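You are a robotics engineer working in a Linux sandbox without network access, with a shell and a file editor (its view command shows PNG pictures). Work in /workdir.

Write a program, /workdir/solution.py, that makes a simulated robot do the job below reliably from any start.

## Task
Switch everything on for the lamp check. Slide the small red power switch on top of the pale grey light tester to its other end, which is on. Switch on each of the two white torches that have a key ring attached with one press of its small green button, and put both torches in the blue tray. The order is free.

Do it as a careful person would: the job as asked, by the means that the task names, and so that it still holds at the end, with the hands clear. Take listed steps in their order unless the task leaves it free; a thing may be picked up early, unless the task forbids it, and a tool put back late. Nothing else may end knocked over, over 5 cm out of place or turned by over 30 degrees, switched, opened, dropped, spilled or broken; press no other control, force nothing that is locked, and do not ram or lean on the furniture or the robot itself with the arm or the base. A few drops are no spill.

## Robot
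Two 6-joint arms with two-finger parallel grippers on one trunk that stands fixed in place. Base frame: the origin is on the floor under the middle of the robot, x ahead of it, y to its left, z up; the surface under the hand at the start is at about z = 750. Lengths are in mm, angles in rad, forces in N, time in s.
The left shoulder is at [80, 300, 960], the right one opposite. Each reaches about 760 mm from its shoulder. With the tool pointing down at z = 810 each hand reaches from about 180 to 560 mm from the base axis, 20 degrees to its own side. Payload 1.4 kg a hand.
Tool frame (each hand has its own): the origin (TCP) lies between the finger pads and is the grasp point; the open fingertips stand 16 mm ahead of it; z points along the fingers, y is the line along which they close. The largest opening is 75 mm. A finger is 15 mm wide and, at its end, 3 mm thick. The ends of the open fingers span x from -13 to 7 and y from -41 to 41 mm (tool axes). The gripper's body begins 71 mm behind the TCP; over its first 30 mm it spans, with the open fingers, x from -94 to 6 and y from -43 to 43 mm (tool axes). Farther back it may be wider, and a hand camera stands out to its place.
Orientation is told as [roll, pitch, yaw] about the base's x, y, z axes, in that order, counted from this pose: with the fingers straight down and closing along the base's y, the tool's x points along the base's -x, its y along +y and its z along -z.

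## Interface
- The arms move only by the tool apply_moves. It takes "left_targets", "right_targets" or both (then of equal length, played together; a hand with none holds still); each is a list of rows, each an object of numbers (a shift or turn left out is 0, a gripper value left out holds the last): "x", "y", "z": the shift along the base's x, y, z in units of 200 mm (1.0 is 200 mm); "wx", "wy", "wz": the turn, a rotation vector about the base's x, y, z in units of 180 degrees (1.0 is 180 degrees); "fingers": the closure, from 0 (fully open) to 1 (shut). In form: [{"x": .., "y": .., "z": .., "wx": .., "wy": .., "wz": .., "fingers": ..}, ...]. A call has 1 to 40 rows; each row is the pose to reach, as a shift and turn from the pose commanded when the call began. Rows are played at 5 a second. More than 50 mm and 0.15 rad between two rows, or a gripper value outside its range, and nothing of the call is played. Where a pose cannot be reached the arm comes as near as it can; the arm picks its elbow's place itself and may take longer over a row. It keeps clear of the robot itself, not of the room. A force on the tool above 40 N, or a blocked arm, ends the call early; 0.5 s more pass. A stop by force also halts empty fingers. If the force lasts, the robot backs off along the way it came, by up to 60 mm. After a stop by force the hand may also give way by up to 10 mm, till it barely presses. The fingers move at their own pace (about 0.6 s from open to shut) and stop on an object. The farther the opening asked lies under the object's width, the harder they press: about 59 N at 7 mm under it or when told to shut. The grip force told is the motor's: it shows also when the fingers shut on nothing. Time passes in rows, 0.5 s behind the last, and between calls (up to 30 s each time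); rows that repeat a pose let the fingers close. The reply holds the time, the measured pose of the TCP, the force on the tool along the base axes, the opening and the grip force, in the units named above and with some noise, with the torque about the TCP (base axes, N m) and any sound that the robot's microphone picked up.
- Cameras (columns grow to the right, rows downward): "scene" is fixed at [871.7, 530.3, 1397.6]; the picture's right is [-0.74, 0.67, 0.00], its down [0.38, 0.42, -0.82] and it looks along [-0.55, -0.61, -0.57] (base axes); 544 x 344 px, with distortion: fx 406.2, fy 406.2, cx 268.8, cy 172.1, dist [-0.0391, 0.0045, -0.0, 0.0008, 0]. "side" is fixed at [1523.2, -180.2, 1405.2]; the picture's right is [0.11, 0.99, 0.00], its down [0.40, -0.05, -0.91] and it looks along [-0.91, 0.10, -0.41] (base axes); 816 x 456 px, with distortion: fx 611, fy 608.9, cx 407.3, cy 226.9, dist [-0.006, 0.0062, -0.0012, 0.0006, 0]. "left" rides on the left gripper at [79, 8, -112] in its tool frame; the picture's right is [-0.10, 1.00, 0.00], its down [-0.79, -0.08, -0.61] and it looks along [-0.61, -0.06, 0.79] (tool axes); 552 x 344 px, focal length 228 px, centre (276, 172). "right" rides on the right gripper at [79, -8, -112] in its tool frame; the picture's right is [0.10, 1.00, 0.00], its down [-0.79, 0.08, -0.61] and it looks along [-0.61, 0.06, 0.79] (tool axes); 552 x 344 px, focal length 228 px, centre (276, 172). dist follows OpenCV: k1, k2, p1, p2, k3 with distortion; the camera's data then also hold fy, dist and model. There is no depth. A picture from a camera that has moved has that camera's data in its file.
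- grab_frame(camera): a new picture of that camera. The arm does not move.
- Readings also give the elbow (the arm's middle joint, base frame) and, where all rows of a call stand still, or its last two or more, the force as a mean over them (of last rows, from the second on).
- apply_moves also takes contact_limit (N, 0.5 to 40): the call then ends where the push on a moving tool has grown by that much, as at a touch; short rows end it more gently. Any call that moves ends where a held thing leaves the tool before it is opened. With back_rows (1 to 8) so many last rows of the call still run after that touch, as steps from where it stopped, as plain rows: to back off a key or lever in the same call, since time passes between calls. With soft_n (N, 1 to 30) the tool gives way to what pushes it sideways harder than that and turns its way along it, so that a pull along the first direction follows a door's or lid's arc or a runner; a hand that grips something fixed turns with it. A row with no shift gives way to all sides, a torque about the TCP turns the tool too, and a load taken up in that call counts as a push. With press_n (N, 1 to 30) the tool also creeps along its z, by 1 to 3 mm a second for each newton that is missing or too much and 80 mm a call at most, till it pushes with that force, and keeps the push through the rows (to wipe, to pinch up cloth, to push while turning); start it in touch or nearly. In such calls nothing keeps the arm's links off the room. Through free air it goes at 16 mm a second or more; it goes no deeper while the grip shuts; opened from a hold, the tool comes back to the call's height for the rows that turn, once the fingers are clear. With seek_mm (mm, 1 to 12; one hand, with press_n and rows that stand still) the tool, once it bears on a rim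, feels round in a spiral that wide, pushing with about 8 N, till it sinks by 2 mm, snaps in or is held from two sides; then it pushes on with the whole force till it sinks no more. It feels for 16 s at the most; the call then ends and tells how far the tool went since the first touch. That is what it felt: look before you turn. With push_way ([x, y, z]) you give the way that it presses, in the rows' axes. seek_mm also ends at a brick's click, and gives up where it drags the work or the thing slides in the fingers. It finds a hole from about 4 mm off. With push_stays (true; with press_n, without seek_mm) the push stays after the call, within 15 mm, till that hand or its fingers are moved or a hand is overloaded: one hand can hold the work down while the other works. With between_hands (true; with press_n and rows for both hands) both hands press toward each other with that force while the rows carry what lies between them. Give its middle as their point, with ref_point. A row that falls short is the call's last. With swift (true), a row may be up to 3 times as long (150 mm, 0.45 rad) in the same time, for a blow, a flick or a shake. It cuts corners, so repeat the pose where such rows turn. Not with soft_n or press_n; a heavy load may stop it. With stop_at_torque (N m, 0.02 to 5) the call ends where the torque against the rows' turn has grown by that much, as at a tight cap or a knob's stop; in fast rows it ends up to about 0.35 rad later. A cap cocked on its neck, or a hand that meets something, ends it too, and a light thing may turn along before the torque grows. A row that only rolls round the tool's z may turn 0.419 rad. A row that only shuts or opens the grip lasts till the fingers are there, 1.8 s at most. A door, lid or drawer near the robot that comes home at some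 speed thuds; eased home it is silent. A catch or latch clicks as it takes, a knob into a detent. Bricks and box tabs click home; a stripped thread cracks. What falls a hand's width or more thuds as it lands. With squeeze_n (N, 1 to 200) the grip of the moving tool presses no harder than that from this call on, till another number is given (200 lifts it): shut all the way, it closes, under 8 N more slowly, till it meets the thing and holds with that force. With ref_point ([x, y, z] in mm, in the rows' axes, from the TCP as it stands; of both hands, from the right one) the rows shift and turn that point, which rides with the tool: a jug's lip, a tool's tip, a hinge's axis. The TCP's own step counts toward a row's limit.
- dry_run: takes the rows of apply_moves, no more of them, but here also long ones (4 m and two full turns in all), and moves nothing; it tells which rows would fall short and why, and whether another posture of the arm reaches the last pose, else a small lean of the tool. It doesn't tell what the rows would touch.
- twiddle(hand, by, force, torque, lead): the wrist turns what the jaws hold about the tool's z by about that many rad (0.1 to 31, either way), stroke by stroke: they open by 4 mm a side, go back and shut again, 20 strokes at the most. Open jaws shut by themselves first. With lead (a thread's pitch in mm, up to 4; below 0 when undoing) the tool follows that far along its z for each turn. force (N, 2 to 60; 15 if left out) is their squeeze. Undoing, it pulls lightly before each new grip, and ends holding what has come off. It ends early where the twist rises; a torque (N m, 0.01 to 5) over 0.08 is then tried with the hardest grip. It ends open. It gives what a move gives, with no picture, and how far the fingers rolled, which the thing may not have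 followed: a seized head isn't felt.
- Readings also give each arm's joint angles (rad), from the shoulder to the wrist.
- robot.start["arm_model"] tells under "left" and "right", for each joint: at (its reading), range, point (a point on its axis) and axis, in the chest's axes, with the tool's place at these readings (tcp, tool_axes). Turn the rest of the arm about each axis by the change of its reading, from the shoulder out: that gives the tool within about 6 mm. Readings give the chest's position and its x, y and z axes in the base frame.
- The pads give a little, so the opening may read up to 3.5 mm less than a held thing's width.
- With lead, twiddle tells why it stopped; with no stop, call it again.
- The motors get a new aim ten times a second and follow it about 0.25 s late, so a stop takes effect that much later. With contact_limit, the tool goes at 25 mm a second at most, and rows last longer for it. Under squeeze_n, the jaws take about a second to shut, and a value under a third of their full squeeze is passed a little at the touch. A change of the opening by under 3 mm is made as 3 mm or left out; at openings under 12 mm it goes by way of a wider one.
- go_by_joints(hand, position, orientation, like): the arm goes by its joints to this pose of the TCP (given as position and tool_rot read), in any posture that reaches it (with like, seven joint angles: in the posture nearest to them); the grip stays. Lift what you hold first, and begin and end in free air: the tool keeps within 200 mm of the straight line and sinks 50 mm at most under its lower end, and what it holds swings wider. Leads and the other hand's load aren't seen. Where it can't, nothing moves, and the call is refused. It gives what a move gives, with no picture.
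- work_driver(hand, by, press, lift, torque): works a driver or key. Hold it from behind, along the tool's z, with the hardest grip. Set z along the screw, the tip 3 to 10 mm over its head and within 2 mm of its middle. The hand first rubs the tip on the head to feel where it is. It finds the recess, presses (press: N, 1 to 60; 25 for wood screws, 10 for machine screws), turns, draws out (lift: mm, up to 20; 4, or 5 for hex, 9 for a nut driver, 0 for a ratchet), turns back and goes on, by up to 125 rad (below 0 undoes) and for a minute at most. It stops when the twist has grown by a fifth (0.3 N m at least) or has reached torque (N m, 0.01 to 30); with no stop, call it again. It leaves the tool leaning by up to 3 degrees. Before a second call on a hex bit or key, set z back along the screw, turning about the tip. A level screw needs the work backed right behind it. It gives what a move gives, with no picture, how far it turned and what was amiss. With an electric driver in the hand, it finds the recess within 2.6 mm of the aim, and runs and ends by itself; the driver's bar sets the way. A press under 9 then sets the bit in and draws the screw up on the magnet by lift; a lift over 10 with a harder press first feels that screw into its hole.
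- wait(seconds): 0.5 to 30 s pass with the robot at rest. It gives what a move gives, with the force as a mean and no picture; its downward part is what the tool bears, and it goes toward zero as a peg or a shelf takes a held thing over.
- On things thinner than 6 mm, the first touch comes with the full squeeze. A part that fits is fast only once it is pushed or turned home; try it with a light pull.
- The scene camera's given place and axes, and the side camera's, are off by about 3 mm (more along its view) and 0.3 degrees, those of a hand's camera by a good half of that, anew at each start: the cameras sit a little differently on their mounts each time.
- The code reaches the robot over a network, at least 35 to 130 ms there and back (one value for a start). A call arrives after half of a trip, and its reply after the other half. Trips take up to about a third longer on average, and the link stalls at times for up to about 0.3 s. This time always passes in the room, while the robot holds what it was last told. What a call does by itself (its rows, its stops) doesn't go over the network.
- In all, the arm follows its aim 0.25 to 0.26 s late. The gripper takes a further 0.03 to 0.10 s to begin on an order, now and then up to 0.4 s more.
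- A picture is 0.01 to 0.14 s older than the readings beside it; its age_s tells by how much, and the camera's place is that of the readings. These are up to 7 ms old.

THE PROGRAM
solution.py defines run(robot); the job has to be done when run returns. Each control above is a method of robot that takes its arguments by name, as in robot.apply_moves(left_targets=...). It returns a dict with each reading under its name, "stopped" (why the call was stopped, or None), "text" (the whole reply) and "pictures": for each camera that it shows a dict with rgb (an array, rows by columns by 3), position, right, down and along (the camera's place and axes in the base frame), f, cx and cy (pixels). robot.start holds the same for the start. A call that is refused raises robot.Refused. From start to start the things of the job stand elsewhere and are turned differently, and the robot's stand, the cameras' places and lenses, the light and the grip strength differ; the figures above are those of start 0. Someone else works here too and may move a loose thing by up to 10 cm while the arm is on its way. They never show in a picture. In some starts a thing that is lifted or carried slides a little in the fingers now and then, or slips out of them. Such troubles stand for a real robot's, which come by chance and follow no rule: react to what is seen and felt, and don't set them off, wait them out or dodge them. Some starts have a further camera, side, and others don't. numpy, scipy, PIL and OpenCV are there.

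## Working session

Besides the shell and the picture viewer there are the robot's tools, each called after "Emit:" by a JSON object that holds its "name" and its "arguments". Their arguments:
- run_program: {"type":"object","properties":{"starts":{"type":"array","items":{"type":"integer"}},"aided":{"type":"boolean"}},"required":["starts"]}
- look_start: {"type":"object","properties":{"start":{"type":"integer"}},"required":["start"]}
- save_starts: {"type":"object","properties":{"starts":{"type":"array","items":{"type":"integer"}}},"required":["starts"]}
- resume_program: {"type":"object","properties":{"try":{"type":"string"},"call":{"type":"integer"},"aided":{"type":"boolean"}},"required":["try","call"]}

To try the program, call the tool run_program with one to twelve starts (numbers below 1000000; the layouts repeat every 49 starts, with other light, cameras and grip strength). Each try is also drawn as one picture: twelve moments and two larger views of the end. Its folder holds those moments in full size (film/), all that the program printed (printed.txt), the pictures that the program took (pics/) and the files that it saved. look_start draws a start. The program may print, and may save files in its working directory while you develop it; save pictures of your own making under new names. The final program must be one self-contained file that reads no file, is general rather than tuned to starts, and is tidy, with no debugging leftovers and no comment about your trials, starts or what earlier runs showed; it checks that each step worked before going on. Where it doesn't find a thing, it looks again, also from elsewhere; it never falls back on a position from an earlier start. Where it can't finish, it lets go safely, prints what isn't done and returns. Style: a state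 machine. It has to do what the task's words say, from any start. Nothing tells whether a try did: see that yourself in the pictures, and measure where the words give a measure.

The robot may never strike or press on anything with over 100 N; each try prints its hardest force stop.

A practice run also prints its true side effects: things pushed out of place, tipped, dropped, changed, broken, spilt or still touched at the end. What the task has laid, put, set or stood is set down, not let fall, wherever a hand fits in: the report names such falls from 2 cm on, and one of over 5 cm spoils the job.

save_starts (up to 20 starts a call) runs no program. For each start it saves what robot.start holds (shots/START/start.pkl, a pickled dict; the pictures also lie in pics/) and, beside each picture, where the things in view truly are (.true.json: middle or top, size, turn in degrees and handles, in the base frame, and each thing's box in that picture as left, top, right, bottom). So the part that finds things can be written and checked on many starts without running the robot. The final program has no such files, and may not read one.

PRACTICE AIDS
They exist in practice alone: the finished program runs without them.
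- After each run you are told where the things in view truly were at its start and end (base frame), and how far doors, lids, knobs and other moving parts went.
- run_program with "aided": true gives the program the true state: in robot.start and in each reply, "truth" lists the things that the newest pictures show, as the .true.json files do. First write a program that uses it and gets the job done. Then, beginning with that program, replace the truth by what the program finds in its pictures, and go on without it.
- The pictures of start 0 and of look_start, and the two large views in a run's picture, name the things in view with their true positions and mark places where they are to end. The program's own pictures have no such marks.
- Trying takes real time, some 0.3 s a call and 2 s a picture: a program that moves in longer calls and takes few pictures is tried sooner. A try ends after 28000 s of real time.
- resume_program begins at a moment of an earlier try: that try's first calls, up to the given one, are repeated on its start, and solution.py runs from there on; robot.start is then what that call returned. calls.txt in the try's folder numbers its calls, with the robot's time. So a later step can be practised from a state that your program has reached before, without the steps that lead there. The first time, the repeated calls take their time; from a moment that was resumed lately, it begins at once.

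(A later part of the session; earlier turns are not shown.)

```bash
cd /workdir && wc -l src/*.py dev/*.py && cat src/60_arm.py
```

```text
  197 src/10_core.py
  116 src/20_bench.py
   77 src/30_hand.py
  287 src/40_things.py
  144 src/50_terrain.py
  210 src/60_arm.py
  134 src/70_plan.py
  362 src/80_job.py
   48 dev/arm.py
   38 dev/base.py
   20 dev/e1.py
   29 dev/e2.py
   15 dev/e3.py
   32 dev/e4.py
   39 dev/e5.py
   44 dev/e6.py
   36 dev/e7.py
   48 dev/e8.py
   19 dev/e9.py
   30 dev/hooks.py
   21 dev/kin.py
   13 dev/logwrap.py
   29 dev/main.py
   23 dev/probe_body.py
    5 dev/slideprobe.py
 2016 total
# ---------------------------------------------------------------- the arms

HOVER = 55.0


class Trouble(Exception):
    """A step did not work."""


class Arm:
    """One arm with its camera. Poses given to it and told by it are true poses."""

    FRICTION = np.array([2.0, 8.0, 3.0, 1.5, 1.5, 3.0]) * 1e-3
    STIFFNESS = np.array([80.0, 80.0, 80.0, 10.0, 10.0, 10.0]) * 1e3
    FLEX = 0.22

    def __init__(self, robot, hand, bench):
        self.robot, self.hand, self.bench = robot, hand, bench
        self.mount = Mount(hand)
        self.reply = robot.start
        self.aim = self.reading()
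        self.shift, self.twist = np.zeros(3), np.eye(3)
        self.home = self.reading()
        self.clicks = 0

    def reading(self):
        roll, pitch, yaw = self.reply[self.hand + "_tool_rot"]
        return np.array(self.reply[self.hand + "_position"], float), euler("ZYX", yaw, pitch, roll) @ TOOL_DOWN

    def pose(self):
        p, R = self.reading()
        return p + self.shift, self.twist @ R

    def as_read(self, p, R):
        return np.asarray(p, float) - self.shift, self.twist.T @ R

    def opening(self):
        return self.reply[self.hand + "_width"]

    def view_of(self, picture):
        if self.opening() > FULL_OPENING - 0.5 and len(self.mount.evidence) < 8:
            self.mount.learn(View(picture))
        return self.mount.view(picture, *self.pose(), self.opening())

    def trust(self, view):
        """Takes a located view as the hand's true pose."""
        (p, R), (read_p, read_R) = self.mount.tool_pose(view), self.reading()
        self.shift, self.twist = p - read_p, R @ read_R.T

    def look(self):
        """A new picture, which also corrects the hand's pose if the bench's print confirms it."""
        view = self.view_of(self.robot.grab_frame(camera=self.hand)["pictures"][self.hand])
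        for spread, search in (((6.0, 0.03), 24), ((10.0, 0.08), 48)):
            located = self.bench.locate(view, spread, search)
            # The print repeats, so a match far from where the joints put the hand is a false one.
            if located and norm(self.mount.tool_pose(located)[0] - self.reading()[0]) < 38:
                self.trust(located)
                self.bench.add(located)
                return located
        return view

    def ease(self, p, R):
        """The margin of joints and trunk at poses and on the way down to them, up to a comfortable one."""
        p, R = self.as_read(p, R)
        margins = [joint_margin(self.hand, p, R), joint_margin(self.hand, p + HOVER * UP, R),
                   (trunk_room(p, R) - 20) / 100]
        return np.where(p[..., 1] * SIDE[self.hand] > -150, np.minimum(np.min(margins, 0), 0.3), -1.0)

    def play(self, aims, opening=None, **options):
        """Plays a list of aims, which are poses as read."""
        while aims:
            p0, R0 = self.aim
            rows = []
            for p, R in aims[:40]:
                turn = to_rotvec(R @ R0.T)
                if rows and norm(turn) > 2.0:
                    break
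                row = dict(zip(("x", "y", "z", "wx", "wy", "wz"), np.r_[(p - p0) / 200, turn / math.pi].tolist()))
                if opening is not None:
                    row["fingers"] = float(np.clip(1 - opening / FULL_OPENING, 0, 1))
                rows.append(row)
            self.reply = self.robot.apply_moves(**{self.hand + "_targets": rows}, **options)
            self.clicks += "click" in self.reply["text"]
            if self.reply["stopped"]:
                self.aim = self.reading()
                raise Trouble(f"the {self.hand} arm was stopped: {self.reply['stopped']}")
            if "out of reach" in self.reply["text"]:
                self.stay()
                raise Trouble(f"the {self.hand} arm fell short of a pose")
            self.aim, aims = aims[len(rows) - 1], aims[len(rows):]

    def stay(self):
        """Commands the present pose outright, so that the aim is known again."""
        self.aim = self.reading()
        position, orientation, like = (self.reply[f"{self.hand}_{name}"]
                                       for name in ("position", "tool_rot", "joint angles"))
        self.reply = self.robot.go_by_joints(hand=self.hand, position=position, orientation=orientation, like=like)

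    def rows_through(self, aims, step, hold=2):
        """Short enough steps from the present aim through these ones."""
        rows = [self.aim]
        for p, R in aims:
            p0, R0 = rows[-1]
            turn = to_rotvec(R @ R0.T)
            n = max(1, math.ceil(norm(p - p0) / step), math.ceil(norm(turn) / 0.12))
            rows += [(p0 + (p - p0) * i / n, from_rotvec(turn * i / n) @ R0) for i in range(1, n + 1)]
        return rows[1:] + rows[-1:] * hold

    def within_reach(self, p, R):
        p = p - np.minimum(trunk_room(p, R), 0)[..., None] * heading(0.0)
        return forward(self.hand, np.clip(inverse(self.hand, p, R), JOINT_LOW - 0.06, JOINT_HIGH + 0.03))

    def line(self, p, R, step=15, **options):
        self.play(self.rows_through([self.within_reach(*self.as_read(p, R))], step), **options)

    def rise(self, height, **options):
        p, R = self.pose()
        self.line(p + height * UP, R, **options)

    def travel(self, p, R, terrain, points, gap, step=35, low=False, **options):
        """Goes to a pose, or as far above it as keeps the points `gap` over the terrain all the way.

        With `low` it goes no higher than that either.
        """
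        q0, q1 = inverse(self.hand, *self.aim), inverse(self.hand, *self.as_read(p, R))
        P, A = forward(self.hand, np.linspace(q0, q1, 9))
        turn = norm(to_rotvec(A[1:] @ np.swapaxes(A[:-1], 1, 2))).max()
        count = math.ceil(8 * max(norm(np.diff(P, axis=0)).max() / (0.7 * step), turn / 0.11, 0.1))
        P, A = forward(self.hand, np.linspace(q0, q1, count + 1))
        heights = P[:, 2] + gap - terrain.clearance(P + self.shift, self.twist @ A, points, 18)
        heights = maximum_filter1d(heights if low else np.maximum(heights, P[:, 2]), 3)
        index = np.arange(count + 1)
        P[:, 2] = (heights - 0.6 * step * np.abs(index[:, None] - index)).max(1)
        aims = list(zip(*self.within_reach(P, A)))
        self.play(self.rows_through(aims[:1] + aims, step), **options)

    def settle(self, p, R, tolerance=0.6, tries=5):
        """Works the joints' friction out of the last millimetres, then lets them rest."""
        goal = self.as_read(p, R)
        wanted = inverse(self.hand, *goal)
        for _ in range(tries):
            now = self.reading()
            if norm(now[0] - goal[0]) < tolerance and norm(to_rotvec(now[1] @ goal[1].T)) < 0.02:
                break
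            q, aimed = inverse(self.hand, *now), inverse(self.hand, *self.aim)
            way = np.sign(wanted - q)
            slack = np.maximum(self.FRICTION - (aimed - q) * way, 0) * (np.abs(wanted - q) > 0.0015)
            lead = np.clip(aimed - q + slack * way, -0.03, 0.03)
            self.play(self.rows_through([forward(self.hand, wanted + lead)], 10))
        self.rest()

    def rest(self):
        self.play(self.rows_through([self.reading()], 8, hold=1))

    def bear(self, pose, force):
        """Leads the aim so far that the soft joints, held at this pose as read, press with this force."""
        q = inverse(self.hand, *pose)
        levers = (forward(self.hand, q + 1e-4 * np.eye(6))[0] - forward(self.hand, q)[0]) / 1e-4
        self.play(self.rows_through([forward(self.hand, q + levers @ force / self.STIFFNESS)], 6, hold=1))
        print('   bear', np.round(force, 1), (self.reading()[0] - pose[0]).round(1), np.degrees(to_rotvec(self.reading()[1] @ pose[1].T)).round(1), 'lead', (self.aim[0] - self.reading()[0]).round(0), self.reply[self.hand + '_ft_force'], self.opening()) #DEV

    def push(self, way, distance, most, weight):
        """Bears down with `weight` and pushes along a level way, by this distance or with up to `most` N."""
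        p, R = self.reading()
        self.bear((p, R), -weight * UP)
        start, force, gone = self.reading()[0], 5.0, 0.0
        while gone - self.FLEX * force < distance and force < most:
            self.bear((p + gone * way, R), force * way - weight * UP)
            step = (self.reading()[0] - start) @ way - gone
            gone, force = gone + step, force + 1.5 * (step < 1.5)
            print('   gone', round(gone, 1), round(gone - self.FLEX * force, 1)) #DEV
        for load in (4 * way - weight / 2 * UP, 2.5 * way):
            self.bear((p + (gone - self.FLEX * force / 2) * way, R), load)
        self.rest()

    def grip(self, opening, force=200, hold=3):
        self.play([self.aim] * hold, opening, squeeze_n=force)


def chart_bench(robot, arms, bench):
    """Starts the bench's map and gives the fixed cameras' views at their refined poses.

    At the start the hands are where they are read, which gives the map its scale and place.
    """
    pictures = robot.start["pictures"]
    fixed = {name: View(pictures[name]) for name in ("scene", "side") if name in pictures}
    rough = BenchMap()
    for i, view in enumerate(fixed.values()):
        rough.add((i and rough.locate(view, (4.0, 0.007), 30)) or view)
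    anchors = []
    for arm in arms:
        view = rough.locate(arm.view_of(pictures[arm.hand]), (10.0, 0.08), 48)
        if view:
            anchors.append((arm, view, *arm.mount.tool_pose(view)))
    turn = np.eye(3)
    if len(anchors) == 2:
        seen, read = anchors[0][2] - anchors[1][2], arms[0].reading()[0] - arms[1].reading()[0]
        turn = rot_z(math.atan2(read[1], read[0]) - math.atan2(seen[1], seen[0]))
    for arm, view, p, R in anchors:
        view = view.placed(arm.reading()[0] + turn @ (view.c - p), turn @ view.R)
        arm.trust(view)
        bench.add(view)
    for name, view in fixed.items():
        located = bench.locate(view, (3.0, 0.005), 24)
        print('chart',name,len(anchors),located and ((located.c-view.c).round(1),np.degrees(to_rotvec(located.R@view.R.T)).round(2))) #DEV
        fixed[name] = located or view
        bench.add(fixed[name])
    return fixed
```

```bash
cd /workdir && cat src/80_job.py
```

```text
# ---------------------------------------------------------------- the job

# Places to look from, for the left hand and mirrored for the right: x, y, z, yaw and pitch in degrees.
LOOKOUTS = [[(375, 120, 910, -15, 7), (500, 130, 900, -15, 18)],
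            [(340, 260, 900, 0, 0), (480, 290, 910, 0, 14), (450, 60, 895, -35, 15)],
            [(330, 60, 900, -60, 5), (440, 190, 900, 35, 10), (550, 120, 875, -20, 25)]]
TORCH_SQUEEZE, SLIDER_SQUEEZE = 22, 45
# Opening and squeeze for the first press and for further ones if that did not switch.
PRESS_STROKES = [(27.8, 6), (27.3, 6.5), (26.8, 7.5), (26.0, 9)]
# Extra height of the pinch and weight on the tester, for the first push of its switch and for further ones.
SLIDER_PUSHES = [(0.0, 16), (0.8, 19), (0.0, 22), (1.2, 24), (-0.6, 24), (0.4, 24)]
NEARLY_SHUT, RING_HANG = 35.0, 35.0
MOST_TROUBLES, MOST_STATES = 10, 200


def glow(arm, view):
    """How much a lit torch between the fingers brightens their inner faces; about 1 for an unlit one."""
    light, view = view.rgb.astype(np.float32).mean(2), view.placed(arm.mount.c, arm.mount.R)

    def brightness(x, z):
        patch = plane_grid(x - 3, z - 3, 7, 7, 1, arm.opening() / 2)[..., [0, 2, 1]]
        return sum(np.median(sample(light, view.project(patch * [1, sign, 1]))) for sign in (-1, 1))

    return brightness(1, -14) / max(brightness(-22, -28), 1)


class Job:
    """A state machine: each state is a method that does one step, checks it and returns the next state."""

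    def __init__(self, robot):
        self.robot, self.bench = robot, BenchMap()
        self.arms = [Arm(robot, hand, self.bench) for hand in SIDE]
        self.fixed = chart_bench(robot, self.arms, self.bench)
        self.scene = Scene([self.bench.locate(arm.view_of(robot.start["pictures"][arm.hand])) for arm in self.arms]
                           + list(self.fixed.values()), self.bench)
        self.arm = self.torch = self.hold = self.spot = self.lifted_at = self.slider_on = None
        self.switched = self.confirmed = False
        self.failed, self.troubles, self.pushes = [], 0, 0

    def run(self):
        state = self.survey
        for _ in range(MOST_STATES):
            try:
                print(f'[{max(a.reply["time"] for a in self.arms):.0f}]', state.__name__) #DEV
                state = state()
            except (Trouble, self.robot.Refused) as trouble:
                print("Trouble:", trouble)
                self.troubles += 1
                state = self.recover if self.troubles <= 2 * MOST_TROUBLES else None
            if state is None:
                break
        print("Not done: " + "; ".join(self.undone()) if self.undone() else "Done.")

    def undone(self):
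        torches = self.scene.torches
        counts = (("not found", 2 - len(torches)), ("not switched on", sum(not torch.lit for torch in torches)),
                  ("not in the tray", sum(not in_tray(torch.pose, self.scene.tray) for torch in torches)))
        return ["the tester is not switched on"] * (not self.switched) + \
            [f"{count} of the torches {fault}" for fault, count in counts if count]

    # ------------------------------------------------------------ helpers

    def go(self, arm, p, R):
        """Takes an empty hand to a pose, or above it, after the other one has left the work area."""
        if arm is not self.arm:
            self.park()
        self.arm = arm
        arm.travel(p, R, self.scene.terrain(), gripper_points(FULL_OPENING), 40)
        if arm.opening() < FULL_OPENING - 2:
            arm.grip(FULL_OPENING)

    def park(self):
        if self.arm:
            self.go(self.arm, *self.arm.home)
        self.arm = None

    def holding(self):
        return self.arm.opening() > 20

    def back_off(self, distance=30):
        p, R = self.arm.pose()
        self.arm.line(p - distance * R[:, 2], R, step=8)

    def sight(self, torch, view, search=0):
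        """Updates a torch's pose from a picture."""
        pose = relocate(torch.pose, self.scene.masked(view), search)
        if not pose:
            raise Trouble("the torch is not where it was")
        print('   sight', pose.p.round(1), round(math.degrees(wrap(pose.yaw)), 1), 'fit', round(pose.fit, 2), 'contrast', round(pose.contrast(view)[0], 2), 'ring', round(ring_evidence(pose, view), 2), 'slot', round(slot_evidence(pose, view), 2), 'glow', round(glow(self.arm, view), 2), view.located, len(self.robot.log) - 1) #DEV
        torch.pose = pose

    def align(self, target, refresh, tolerance):
        """Brings the hand down into its hold on a thing, which `refresh` finds anew in each picture."""
        arm, hold = self.arm, self.hold
        p, R = hold.on(target)
        arm.line(p - 28 * R[:, 2], R, opening=hold.opening, squeeze_n=200)
        arm.settle(p - 28 * R[:, 2], R, 2.0, 2)
        target = refresh(arm.look())
        if norm(hold.on(target)[0] - p) > 4:
            p, R = hold.on(target)
            arm.settle(p - 28 * R[:, 2], R, 2.0, 2)
        for _ in range(7):
            arm.settle(*hold.on(target))
            view = arm.look()
            target = refresh(view)
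            miss = target.local(arm.pose()[0]) - hold.p
            print('   miss', miss.round(1), np.degrees(to_rotvec(arm.pose()[1] @ hold.on(target)[1].T)).round(1)) #DEV
            if (np.abs(miss) < tolerance).all() and norm(to_rotvec(arm.pose()[1] @ hold.on(target)[1].T)) < 0.08:
                return view
        raise Trouble("the hand did not get into its place")

    def refresh_torch(self, view):
        self.sight(self.torch, view)
        return self.torch.pose

    # ------------------------------------------------------------ states

    def survey(self):
        """Looks over the bench, from further places if something is missing; older pictures are dropped."""
        earlier, known = [], self.scene.torches
        for lookouts in LOOKOUTS + LOOKOUTS[:1]:
            views = []
            for arm in sorted(self.arms, key=lambda arm: arm is not self.arm):
                side = SIDE[arm.hand]
                poses = [(np.array([x, y * side, z], float), tool_axes(rad(yaw * side), rad(pitch)))
                         for x, y, z, yaw, pitch in lookouts]
                for p, R in poses + self.tray_lookout(arm):
                    self.go(arm, p, R)
                    views.append(arm.look())
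            self.park()
            views = [view for view in views if view.located]
            fixed = [View(self.robot.grab_frame(camera=name)["pictures"][name]).placed(view.c, view.R)
                     for name, view in self.fixed.items()]
            self.scene = Scene(earlier + views + fixed, self.bench, known)
            self.robot.note('survey', earlier + views + fixed) #DEV
            if self.scene.tester and self.scene.tray and len(self.scene.torches) == 2:
                break
            earlier = views
        print('   ', [(t.p.round(1), round(math.degrees(wrap(t.yaw)), 1)) for t in [self.scene.tester, self.scene.tray] + [t.pose for t in self.scene.torches] if t], [t.lit for t in self.scene.torches]) #DEV
        self.confirmed = True
        return self.choose

    def tray_lookout(self, arm):
        """A pose that looks down into the tray, if it is on this arm's side."""
        tray = self.scene.tray
        if tray is None or (tray.p[1] > 0) != (arm.hand == "left"):
            return []
        way = tray.p - shoulder(arm.hand)
        R = tool_axes(math.atan2(way[1], way[0]), np.radians([6, 14, 22, 30, 38]))
        p = tray.p - turned(R, [-14, 0, 152])
        best = np.argmax(np.minimum(joint_margin(arm.hand, p, R), 0.3))
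        return [(p[best], R[best])]

    def choose(self):
        if not self.switched and self.scene.tester and self.pushes < len(SLIDER_PUSHES):
            return self.slide
        waiting = [torch for torch in self.scene.torches if not (torch.lit and in_tray(torch.pose, self.scene.tray))]
        waiting.sort(key=lambda torch: (not torch.lit, torch is not self.torch, norm(torch.pose.p[:2])))
        for torch in waiting:
            planner = TorchPlanner(self.scene, self.arms, self.failed, torch)
            for plan, state in ((planner.press, self.press), (planner.grasp, self.pick)):
                step = plan()
                if step:
                    self.torch, self.confirmed = torch, False
                    return self.approach(*step, state)
        return self.finish if self.confirmed else self.survey

    def approach(self, arm, hold, state):
        """Hovers over the torch and checks that it lies as the plan assumed."""
        torch, expected, self.hold = self.torch, self.torch.pose, hold
        p, R = hold.on(expected)
        print('   plan', state.__name__, arm.hand, Rotation.from_matrix(hold.R @ TOOL_DOWN).as_euler('ZXY', degrees=True).round() * [1, 1, -1], 'ease', arm.ease(p, R).round(2)) #DEV
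        self.go(arm, p - 28 * R[:, 2] + 30 * UP, R)
        view = arm.look()
        self.sight(torch, view, search=30)
        if slot_evidence(torch.pose, view) * torch.side < -0.1:
            torch.turn_over()
            return self.choose
        moved = norm(torch.pose.p - expected.p) > 6 or abs(wrap(torch.pose.yaw - expected.yaw)) > 0.15
        return self.choose if moved or arm.ease(*hold.on(torch.pose)) < 0 else state

    def slide(self):
        """Pinches the tester's switch and pushes it to its far end."""
        scene = self.scene
        height, weight = SLIDER_PUSHES[self.pushes]
        self.confirmed = False
        options = Planner(scene, self.arms, self.failed, scene.tester).ranked(
            SLIDER_GRASPS, np.r_[scene.tester.place(SLIDER_OFF + [SLIDER_TRAVEL / 2, 0, 0]), scene.tester.yaw])
        if not options:
            raise Trouble("the tester's switch is out of reach")
        _, arm, hold = options[0]
        self.hold = Holds(hold.p + height * UP, hold.R, hold.opening, hold.cost)

        def refresh(view):
            tester = scene.tester.track([view], (16, 9, 5, 2))
            slider = tester.fit > 0.35 and find_slider(tester, view)
            print('   tester', tester.p.round(1), round(math.degrees(tester.yaw), 1), round(tester.fit, 2), slider and (slider.p.round(1), round(slider.travel, 1), round(slider.fit, 2)), view.located, len(self.robot.log) - 1) #DEV
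            if not slider:
                raise Trouble("the tester is not where it was")
            scene.tester = tester
            return slider

        def inspect():
            p, R = self.hold.on(Thing(SLIDER, scene.tester.place(SLIDER_OFF), scene.tester.yaw))
            self.go(arm, p + HOVER * UP, R)
            return refresh(arm.look())

        slider = inspect()
        if self.slider_on is None:
            self.slider_on = SLIDER_TRAVEL + np.clip(slider.travel, -1.5, 1.5)
        remaining = self.slider_on - slider.travel
        if remaining > 0.6:
            self.align(slider, refresh, [2.0, 4, 1.0])
            self.pushes += 1
            arm.grip(0, SLIDER_SQUEEZE, hold=6)
            if not 6 < arm.opening() < 15:
                raise Trouble("the fingers missed the tester's switch")
            # The tester stands loose: it stays put as long as the push is well under the weight on it.
            arm.push(heading(slider.yaw), remaining + 0.4, 0.7 * weight, weight)
            arm.grip(self.hold.opening)
            self.back_off()
            remaining = self.slider_on - inspect().travel
        self.switched = remaining <= 0.6
        return self.choose

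    def press(self):
        """Presses the torch's button once and checks by its glow that it is lit."""
        arm, torch = self.arm, self.torch
        before = glow(arm, self.align(torch.pose, self.refresh_torch, [1.9, 2.0, 2.0]))
        torch.lit = before > (1.9 if torch.strokes else 2.3)
        if not torch.lit:
            opening, squeeze = PRESS_STROKES[min(torch.strokes, len(PRESS_STROKES) - 1)]
            torch.strokes += 1
            # Even a stroke that ends early may have switched, so the glow decides.
            with contextlib.suppress(Trouble):
                arm.grip(opening, squeeze, hold=8)
            print('   pressed', arm.opening(), arm.reply[arm.hand + '_finger_force']) #DEV
            arm.grip(self.hold.opening, hold=4)
            view = arm.look()
            torch.lit = glow(arm, view) > 1.4 * before
            self.sight(torch, view, search=15)
        self.back_off()
        if not torch.lit and torch.strokes > 6:
            raise Trouble("the torch does not light")
        return self.choose

    def pick(self):
        arm, torch, hold = self.arm, self.torch, self.hold
        self.align(torch.pose, self.refresh_torch, [3.5, 4.0, 2.0])
        arm.clicks = 0
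        tilt = abs(hold.R[2, 1])
        if tilt > 0.25:
            # The lower finger of a tilted hand rises as it closes, which makes room to reach deeper.
            arm.grip(NEARLY_SHUT, TORCH_SQUEEZE)
            p, R = hold.on(torch.pose)
            arm.settle(p - tilt * (hold.opening - NEARLY_SHUT) / 2 * UP, R, tries=2)
        arm.grip(0, TORCH_SQUEEZE, hold=6)
        print('   gripped', arm.opening(), arm.reply[arm.hand + '_finger_force']) #DEV
        if not 24 < arm.opening() < hold.opening - 4:
            raise Trouble("the fingers did not close on the torch")
        self.gauge(torch.pose, arm.look())
        self.lifted_at = arm.pose()
        return self.carry

    def gauge(self, expected, view):
        """Measures how the torch sits in the hand."""
        held = relocate(expected, self.scene.masked(view)) or expected
        print('   gauge', expected.local(held.p).round(1), round(math.degrees(held.yaw - expected.yaw), 1), round(held.fit, 2), view.located, len(self.robot.log) - 1) #DEV
        p, R = self.arm.pose()
        self.hold = Holds(held.local(p), rot_z(-held.yaw) @ R, self.hold.opening, 0.0)

    def carry(self):
        """Carries the torch low over the bench to its next spot; a tray that has moved is followed."""
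        arm, torch, scene = self.arm, self.torch, self.scene
        score, spot = TorchPlanner(scene, self.arms, self.failed, torch).destination(arm, self.hold)
        if score <= NO_WAY:
            raise Trouble("there is no place for the torch")
        print('   to', spot[:3].round(1), round(math.degrees(wrap(spot[3]))), round(score, 2)) #DEV
        self.spot = Thing(torch.pose.shape, spot[:3], spot[3])
        p, R = self.hold.on(self.spot)
        if in_tray(self.spot, scene.tray):
            self.move_load(p, R, over=scene.tray.place(TRAY.rings) + RING_HANG * UP)
            view = arm.look()
            tray = relocate(scene.tray, view, 110)
            print('   tray', tray and (tray.p.round(1), round(math.degrees(wrap(tray.yaw)), 1), round(tray.fit, 2), np.round(tray.contrast(view), 2)), arm.pose()[0].round(), view.located, len(self.robot.log) - 1) #DEV
            if not tray:
                raise Trouble("the tray is not where it was")
            if scene.move_tray(tray) > 6:
                return self.carry
        else:
            # Coming in head first lets the key ring trail behind rather than end up under the torch.
            self.move_load(p - 45 * heading(self.spot.yaw), R)
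        self.move_load(p, R)
        view = arm.look()
        p, R = arm.pose()
        axes = R @ self.hold.R.T
        self.gauge(Thing(torch.pose.shape, p - axes @ self.hold.p, math.atan2(axes[1, 0], axes[0, 0])), view)
        return self.set_down

    def move_load(self, p, R, over=None):
        """Takes the held torch to just above a pose, keeping higher than the area that `over` spans."""
        arm, hold, terrain = self.arm, self.hold, self.scene.terrain(self.torch)
        if over is not None:
            terrain.set_level(over)
        load = (self.torch.pose.shape.coarse.reshape(-1, 3) - hold.p) @ hold.R
        arm.travel(p, R, terrain, np.vstack([gripper_points(32), load]), 14, step=20, low=True)
        if not self.holding():
            raise Trouble("the torch slipped out")

    def lower_and_release(self, p, R):
        arm = self.arm
        arm.settle(np.r_[p[:2], arm.pose()[0][2]], R, 2.0, 3)
        arm.settle(p - UP, R, tries=1)
        for _ in range(2):
            if arm.pose()[0][2] > p[2] + 1:
                arm.settle(np.r_[arm.pose()[0][:2], p[2] - 1], R, tries=1)
        print('   lowered', (arm.pose()[0] - p).round(1), arm.opening()) #DEV
        arm.grip(self.hold.opening, hold=4)
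        self.lifted_at = None
        if arm.clicks:
            self.torch.lit = False

    def set_down(self):
        arm, torch = self.arm, self.torch
        self.lower_and_release(*self.hold.on(self.spot))
        torch.pose = self.spot
        self.back_off(28)
        arm.rise(30)
        self.sight(torch, arm.look(), search=30)
        return self.choose

    def recover(self):
        """Gets the hand clear, with a torch still in it laid down first."""
        arm = self.arm
        if arm:
            self.failed.append((arm, (self.lifted_at or arm.pose())[1]))
            if self.lifted_at:
                self.put_back()
            arm.grip(max(arm.opening(), 50))
            arm.rise(40)
        return self.survey if self.troubles < MOST_TROUBLES else self.finish

    def put_back(self):
        """Lays the torch, if it is still held, back where it was lifted, or failing that where the hand is."""
        arm, (p, R), self.lifted_at = self.arm, self.lifted_at, None
        for _ in range(2):
            with contextlib.suppress(Trouble):
                arm.grip(0, TORCH_SQUEEZE, hold=6)
                if self.holding():
                    self.move_load(p, R)
                    arm.look()
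                    self.lower_and_release(p, R)
                break
            p = np.r_[arm.pose()[0][:2], p[2]]
        self.torch.pose.p[:2] = arm.pose()[0][:2]

    def finish(self):
        self.park()


def run(robot):
    Job(robot).run()
```

```bash
cd /workdir && cat src/10_core.py src/20_bench.py src/30_hand.py
```

```text
import contextlib
import copy
import math

import cv2
import numpy as np
from scipy.ndimage import maximum_filter1d
from scipy.optimize import least_squares
from scipy.spatial.transform import Rotation

# ---------------------------------------------------------------- geometry (mm, rad)

BENCH_Z = 750.0
UP = np.array([0.0, 0.0, 1.0])
TOOL_DOWN = np.diag([-1.0, 1.0, -1.0])
SIDE = {"left": 1, "right": -1}
rad = math.radians


def euler(order, *angles):
    """Rotation matrices from angles, which may be arrays."""
    angles = np.stack(np.broadcast_arrays(*angles), -1)
    matrices = Rotation.from_euler(order, angles.reshape(-1, len(order))).as_matrix()
    return matrices.reshape(angles.shape[:-1] + (3, 3))


def rot_z(a):
    return euler("z", a)


def tool_axes(yaw, pitch=0.0, roll=0.0):
    """Fingers down, camera behind; pitch leans the fingers forward, roll to the left."""
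    return euler("ZXY", yaw, roll, -pitch) @ TOOL_DOWN


def to_rotvec(R):
    return Rotation.from_matrix(R).as_rotvec()


def from_rotvec(v):
    return Rotation.from_rotvec(v).as_matrix()


def turned(R, v):
    return (R @ np.asarray(v, float)[..., None])[..., 0]


def norm(v):
    return np.linalg.norm(v, axis=-1)


def dot(a, b):
    return (a * b).sum(-1)


def wrap(a):
    return (a + math.pi) % (2 * math.pi) - math.pi


def heading(a):
    return np.stack([np.cos(a), np.sin(a), np.zeros_like(a)], -1)


def combinations(*values):
    """One flat array per list of values, which together run through all their combinations."""
    return [a.ravel() for a in np.meshgrid(*values, indexing="ij")]


def polyline(corners, spacing):
    corners = np.asarray(corners, float)
    pieces = [np.linspace(a, b, math.ceil(norm(b - a) / spacing), endpoint=False)
              for a, b in zip(corners, corners[1:])]
    return np.vstack(pieces + [corners[-1:]])


def plane_grid(x0, y0, rows, cols, step, z):
    xs, ys = np.meshgrid(x0 + step * np.arange(rows), y0 + step * np.arange(cols), indexing="ij")
    return np.stack([xs, ys, np.full_like(xs, z, float)], -1)


def blur(a, sigma):
    return cv2.GaussianBlur(np.asarray(a, np.float32), (0, 0), sigma)


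def grow(mask, pixels):
    disc = cv2.getStructuringElement(cv2.MORPH_ELLIPSE, (2 * pixels + 1,) * 2)
    return cv2.dilate(mask.astype(np.uint8), disc) > 0


def sample(image, uv):
    """Values of an image at an array (a, b, 2) of pixel positions."""
    uv = uv.astype(np.float32)
    return cv2.remap(image, uv[..., 0], uv[..., 1], cv2.INTER_LINEAR)


# ---------------------------------------------------------------- arm kinematics

UPPER_ARM, FOREARM, ELBOW_BEND, WRIST, HAND, HAND_OFFSET = 264.0, 252.3, 0.240, 73.9, 166.5, 44.0
JOINT_LOW = np.array([-1.9, -0.5, 0.55, -1.3, -1.25, -1.88])
JOINT_HIGH = np.array([1.9, 1.85, 2.75, 1.36, 1.25, 1.88])
TRUNK_FRONT = 180.0
HAND_CORNERS = np.array([[54.0, 0, -181], [-93, -61, -69], [-93, 61, -69], [7, -61, -56], [7, 61, -56]])


def shoulder(hand):
    return np.array([60.0, 300.0 * SIDE[hand], 960.0])


def inverse(hand, p, R):
    """Joint angles for tool poses; for one out of reach, those of the nearest pose."""
    w = p - HAND * R[..., 2] - HAND_OFFSET * R[..., 0] - shoulder(hand)
    azimuth = np.arctan2(w[..., 1], w[..., 0])
    out, across = heading(azimuth), heading(azimuth + math.pi / 2)
    pitch = np.arctan2(dot(R[..., 2], out), R[..., 2, 2]) % (2 * math.pi)
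    r, z = dot(w, out) - 20 - WRIST * np.sin(pitch), w[..., 2] - WRIST * np.cos(pitch)
    c = np.clip((r * r + z * z - UPPER_ARM ** 2 - FOREARM ** 2) / (2 * UPPER_ARM * FOREARM), -1, 0.97)
    elbow = np.arccos(c)
    lift = np.arctan2(r, z) - np.arctan2(FOREARM * np.sin(elbow), UPPER_ARM + FOREARM * c)
    lean = np.arcsin(np.clip(dot(R[..., 2], across), -1, 1))
    roll = np.arctan2(dot(R[..., 0], across), dot(R[..., 1], across))
    return np.stack([azimuth, lift, elbow + ELBOW_BEND, pitch - lift - elbow - ELBOW_BEND, lean, roll], -1)


def forward(hand, q):
    azimuth, lift, elbow, wrist, lean, roll = np.moveaxis(q, -1, 0)
    links = (UPPER_ARM, lift), (FOREARM, lift + elbow - ELBOW_BEND), (WRIST, lift + elbow + wrist)
    r, z = 20 + sum(n * np.sin(a) for n, a in links), sum(n * np.cos(a) for n, a in links)
    R = euler("ZYX", azimuth, lift + elbow + wrist, -lean) @ rot_z(roll)
    p = shoulder(hand) + r[..., None] * heading(azimuth) + z[..., None] * UP
    return p + HAND * R[..., 2] + HAND_OFFSET * R[..., 0], R


def joint_margin(hand, p, R):
    """How far poses are inside the joint ranges (rad); negative outside."""
    q = inverse(hand, p, R)
    return np.minimum(q - JOINT_LOW, JOINT_HIGH - q).min(-1)


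def trunk_room(p, R):
    """How far the whole hand stays in front of the robot's trunk."""
    return p[..., 0] + (R[..., 0, :] @ HAND_CORNERS.T).min(-1) - TRUNK_FRONT


# ---------------------------------------------------------------- cameras

class View:
    """A picture with its camera.

    `hidden` marks the pixels that the own gripper covers; `located` tells whether the bench's print confirmed the pose.
    """

    def __init__(self, picture):
        self.rgb = np.asarray(picture["rgb"])
        self.c = np.array(picture["position"], float)
        axes = np.array([picture["right"], picture["down"], picture["along"]], float).T
        self.R = Rotation.from_matrix(axes).as_matrix()
        self.f = np.array([picture["f"], picture.get("fy", picture["f"])], float)
        self.centre = np.array([picture["cx"], picture["cy"]], float) - 0.5
        self.dist = np.array(picture.get("dist", [0.0] * 5), float)
        self.hidden = np.zeros(self.rgb.shape[:2], bool)
        self.features, self.located = {}, False

    def feature(self, colour):
        if colour not in self.features:
            self.features[colour] = blur(colour(self), 0.6)
        return self.features[colour]

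    def placed(self, c, R):
        view = copy.copy(self)
        view.c, view.R = c, R
        return view

    def project(self, points):
        q = (np.asarray(points, float) - self.c) @ self.R
        depth = np.maximum(q[..., 2], 1.0)
        x, y = q[..., 0] / depth, q[..., 1] / depth
        if self.dist.any():
            k1, k2, p1, p2, k3 = self.dist
            r = np.minimum(x * x + y * y, 2.0)
            x, y = x * k + 2 * p1 * x * y + p2 * (r + 2 * x * x), y * k + p1 * (r + 2 * y * y) + 2 * p2 * x * y
        return np.stack([x, y], -1) * self.f + self.centre

    def shows(self, uv, border=1):
        """Whether pixels lie in the picture and clear of the gripper."""
        rows, cols = self.hidden.shape
        u, v = uv[..., 0], uv[..., 1]
        inside = (u >= border) & (u <= cols - 1 - border) & (v >= border) & (v <= rows - 1 - border)
        return inside & ~self.hidden[np.clip(v, 0, rows - 1).round().astype(int),
                                     np.clip(u, 0, cols - 1).round().astype(int)]

    def pixel_size(self, points):
        """Millimetres of a level surface per pixel at these points."""
        d = np.asarray(points, float) - self.c
        return np.sqrt(np.maximum(d @ self.R[:, 2], 1) ** 3 / np.maximum(-d[..., 2], 1)) / self.f[0]


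# ---------------------------------------------------------------- camera pose from the bench's print

class BenchMap:
    """A top view of the print on the bench, built from the pictures of this run.

    The joint readings place a hand camera only roughly; matching its picture with
    this map gives its true pose.
    """

    STEP = 1.5

    def __init__(self):
        self.grid = plane_grid(60, -660, 540, 880, self.STEP, BENCH_Z)
        self.total = np.zeros(self.grid.shape[:2], np.float32)
        self.weight = np.zeros_like(self.total)

    def _window(self, view):
        """The part of the map that a view can show sharply."""
        reach = 2.2 * (view.c[2] - BENCH_Z)
        middle = view.c[:2] + 0.6 * reach * view.R[:2, 2]
        lo = np.maximum((middle - reach - self.grid[0, 0, :2]) / self.STEP, 0).astype(int)
        hi = np.maximum((middle + reach - self.grid[0, 0, :2]) / self.STEP, 1).astype(int)
        return slice(lo[0], hi[0]), slice(lo[1], hi[1])

    def _flatten(self, view, grid):
        """The print's contrast on the grid, and where it is seen."""
        rgb = blur(view.rgb, 0.5)
        r, g, b = np.moveaxis(rgb, -1, 0)
        things = (rgb.min(2) > 165) | (b > 1.6 * r + 15) | (g > 1.2 * np.maximum(r, b) + 5) | (r > 2 * g + 10)
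        uv = view.project(grid)
        ray = grid - view.c
        seen = view.shows(uv) & (sample(grow(things, 2).astype(np.float32), uv) < 0.01)
        seen &= -ray[..., 2] > 0.33 * np.linalg.norm(ray, axis=-1)
        ink = sample((r - b) / (rgb.mean(2) + 40), uv)
        wide = 15 / self.STEP
        return (ink - blur(ink * seen, wide) / (blur(seen, wide) + 1e-3)) * seen, seen

    def add(self, view):
        window = self._window(view)
        ink, seen = self._flatten(view, self.grid[window])
        weight = seen / (view.pixel_size(self.grid[window]) ** 2 + 2)
        # Things off the bench's plane would blur the map: a view counts where it agrees with it.
        old, new = blur(self.total[window] / (self.weight[window] + 1e-6), 1.5), blur(ink, 1.5)
        agreement = blur(old * new, 8) / np.sqrt(blur(old * old, 8) * blur(new * new, 8) + 1e-8)
        weight *= np.where(self.weight[window] > 0, np.clip(agreement / 0.4 - 1, 0.15, 1) ** 2, 1)
        self.total[window] += weight * ink
        self.weight[window] += weight

    def _matches(self, view, half, radius, sigma):
        """Pairs of bench points: where the view puts a patch, and where the map has it."""
        window = self._window(view)
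        grid, known = self.grid[window], self.weight[window] > 0
        ink, seen = self._flatten(view, grid)
        ink = blur(ink, sigma / self.STEP)
        reference = blur(self.total[window] / (self.weight[window] + 1e-6), sigma / self.STEP)
        h, r = int(half / self.STEP), math.ceil(radius / self.STEP)
        offsets = np.arange(-h, h)
        here, there = [], []
        for i in range(h + r, ink.shape[0] - h - r, h):
            for j in range(h + r, ink.shape[1] - h - r, h):
                box = slice(i - h, i + h), slice(j - h, j + h)
                patch = ink[box]
                if seen[box].mean() < 0.65 or known[box].mean() < 0.6 or patch.std() < 0.008:
                    continue
                fit = cv2.matchTemplate(reference[i - h - r:i + h + r, j - h - r:j + h + r], patch,
                                        cv2.TM_CCOEFF_NORMED)
                _, best, _, (b, a) = cv2.minMaxLoc(fit)
                if best < 0.5 or min(a, b) == 0 or max(a, b) == 2 * r:
                    continue
                shift = [k - r + 0.5 * (lo - hi) / (lo + hi - 2 * best - 1e-9)
                         for k, lo, hi in ((a, fit[a - 1, b], fit[a + 1, b]), (b, fit[a, b - 1], fit[a, b + 1]))]
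                energy = patch * patch / (patch * patch).sum()
                middle = grid[i, j] + self.STEP * np.array([energy.sum(1) @ offsets, energy.sum(0) @ offsets, 0])
                here.append(middle)
                there.append(middle + self.STEP * np.array(shift + [0]))
        return np.array(here), np.array(there)

    def locate(self, view, spread=(8.0, 0.06), search=36):
        """The view at its true pose, or None. spread: the given pose's error (mm, rad)."""
        start, x = view, np.zeros(6)
        scale = np.repeat(spread, 3)
        rng = np.random.default_rng(0)

        def pose(x):
            return start.c + x[:3] * scale[:3], from_rotvec(x[3:] * scale[3:]) @ start.R

        for half, radius, sigma, tolerance in ((36, search, 3.0, 4.0), (27, 9, 2.0, 2.0), (21, 4, 1.5, 1.5)):
            here, there = self._matches(view, half, radius, sigma)
            if len(here) < 8:
                return None
            rays = (here - view.c) @ view.R
            size = np.maximum(view.pixel_size(here), 1)[:, None] ** 0.5

            def misses(x):
                c, R = pose(x)
                d = rays @ R.T
                return (c + d * ((BENCH_Z - c[2]) / np.minimum(d[:, 2:], -1)) - there)[:, :2] / size

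            if radius == search:
                e0 = misses(x)
                J = np.stack([(misses(x + 0.1 * e) - e0) / 0.1 for e in np.eye(6)], -1)
                picks = rng.integers(len(here), size=(400, 4))
                A, y = J[picks].reshape(400, 8, 6), e0[picks].reshape(400, 8, 1)
                trials = -np.linalg.solve(A.swapaxes(1, 2) @ A + np.eye(6), A.swapaxes(1, 2) @ y)[..., 0]
                errors = np.linalg.norm(e0 + np.einsum("nij,tj->tni", J, trials), axis=-1)
                x = trials[np.argmax((errors < tolerance).sum(1) - 0.1 * (trials ** 2).sum(1))]
            x = least_squares(lambda x: np.r_[misses(x).ravel(), 0.3 * x], x, loss="cauchy",
                              f_scale=tolerance / 2).x
            view = start.placed(*pose(x))
        good = np.linalg.norm(misses(x), axis=1) < 1.0
        if good.sum() < max(15, 0.45 * len(good)) or np.linalg.eigvalsh(np.cov(here[good, :2].T))[0] < 20 ** 2:
            return None
        view.located = True
        return view


# ---------------------------------------------------------------- the gripper in its own camera

FULL_OPENING = 75.0
# Edges of a finger as the hand camera sees them: tool x, distance outward from the pad, tool z.
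FINGER_INNER = np.array([[4.4, -0.1, 14.7], [-5.1, 0.0, 15.0], [-12.6, 0.3, 7.7], [-20.1, 0.5, -0.3],
                         [-27.1, 0.8, -9.6], [-33.1, 1.2, -16.3]])
FINGER_OUTER = np.array([[5.4, 4.0, 11.7], [4.4, 5.5, 7.7], [3.9, 6.8, 2.7], [3.9, 7.7, -2.3],
                         [5.2, 7.8, -9.0], [7.4, 9.4, -19.9], [7.9, 12.0, -27.3], [8.5, 15.7, -37.8]])
FINGER_ROOT = np.array([[9.0, 24.0, -55.0], [9.0, 0.0, -55.0], [-50.0, 2.0, -45.0], [-50.0, 24.0, -55.0]])


def finger(edge, sign, opening):
    return (edge + [0, opening / 2, 0]) * [1, sign, 1]


class Mount:
    """Where a hand's camera sits in the tool frame, refined from the fingers' outline."""

    SHIFTS = np.arange(-12, 12.01, 0.25)

    def __init__(self, hand):
        s = SIDE[hand]
        self.nominal = np.array([79.0, 8.0 * s, -112.0])
        self.c = self.nominal
        axes = [[-0.0975 * s, 0.9952, 0], [-0.7869, -0.077 * s, -0.6122], [-0.6093, -0.0597 * s, 0.7907]]
        self.R = Rotation.from_matrix(np.array(axes).T).as_matrix()
        self.evidence = []

    def learn(self, view):
        """Takes in a picture with the fingers fully open."""
        view = view.placed(self.nominal, self.R)
        points, normals = [], []
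        for sign in (-1, 1):
            for edge, outward in ((FINGER_INNER, -sign), (FINGER_OUTER, sign)):
                corners = finger(edge, sign, FULL_OPENING)
                for a, b in zip(corners, corners[1:]):
                    du, dv = view.project(b) - view.project(a)
                    points += [a + (b - a) * t for t in (0.125, 0.375, 0.625, 0.875)]
                    normals += [np.array([dv, -du]) * np.sign(dv) * outward / math.hypot(du, dv)] * 4
        points, normals = np.array(points), np.array(normals)
        uv = view.project(points)
        colours = sample(blur(np.sqrt(view.rgb.astype(np.float32)), 0.7),
                         uv[:, None] + normals[:, None] * self.SHIFTS[:, None])
        step = np.linalg.norm(np.roll(colours, -3, 1) - np.roll(colours, 3, 1), axis=2)
        step[:, :3] = step[:, -3:] = 0
        edge = np.maximum(step - np.maximum.reduce([np.roll(step, k, 1) for k in (12, 16, 20)]), 0)
        self.evidence.append(edge / (edge.max(1, keepdims=True) + 0.5))
        edge, rows = np.mean(self.evidence, 0), np.arange(len(points))
        J = np.stack([((view.placed(self.nominal + e, self.R).project(points) - uv) * normals).sum(1)
                      for e in np.eye(3)])
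        best = np.zeros(3)
        for span, pitch in ((5.0, 0.5), (0.8, 0.1)):
            line = np.arange(-span, span + 0.01, pitch)
            trials = best + np.stack(np.meshgrid(line, line, line), -1).reshape(-1, 3)
            k = np.clip((trials @ J - self.SHIFTS[0]) / 0.25, 0, len(self.SHIFTS) - 1.01)
            i = k.astype(int)
            score = (edge[rows, i] * (i + 1 - k) + edge[rows, i + 1] * (k - i)).mean(1)
            best = trials[np.argmax(score - 0.0005 * (trials ** 2).sum(1))]
        self.c = self.nominal + best

    def view(self, picture, p, R, opening):
        """The picture as taken from the tool pose (p, R)."""
        view = View(picture).placed(self.c, self.R)
        hidden = np.zeros(view.hidden.shape, np.uint8)
        for sign in (-1, 1):
            corners = view.project(finger(np.vstack([FINGER_INNER, FINGER_OUTER, FINGER_ROOT]), sign, opening))
            cv2.fillConvexPoly(hidden, cv2.convexHull(corners.round().astype(np.int32)), 1)
        body = [[x, y, z] for x, z in ((5, -58), (-40, -100)) for y in (-opening / 2 - 24, opening / 2 + 24)]
        cv2.fillConvexPoly(hidden, cv2.convexHull(view.project(body).round().astype(np.int32)), 1)
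        view.hidden = grow(hidden, 2)
        return view.placed(p + R @ self.c, R @ self.R)

    def tool_pose(self, view):
        R = view.R @ self.R.T
        return view.c - R @ self.c, R
```

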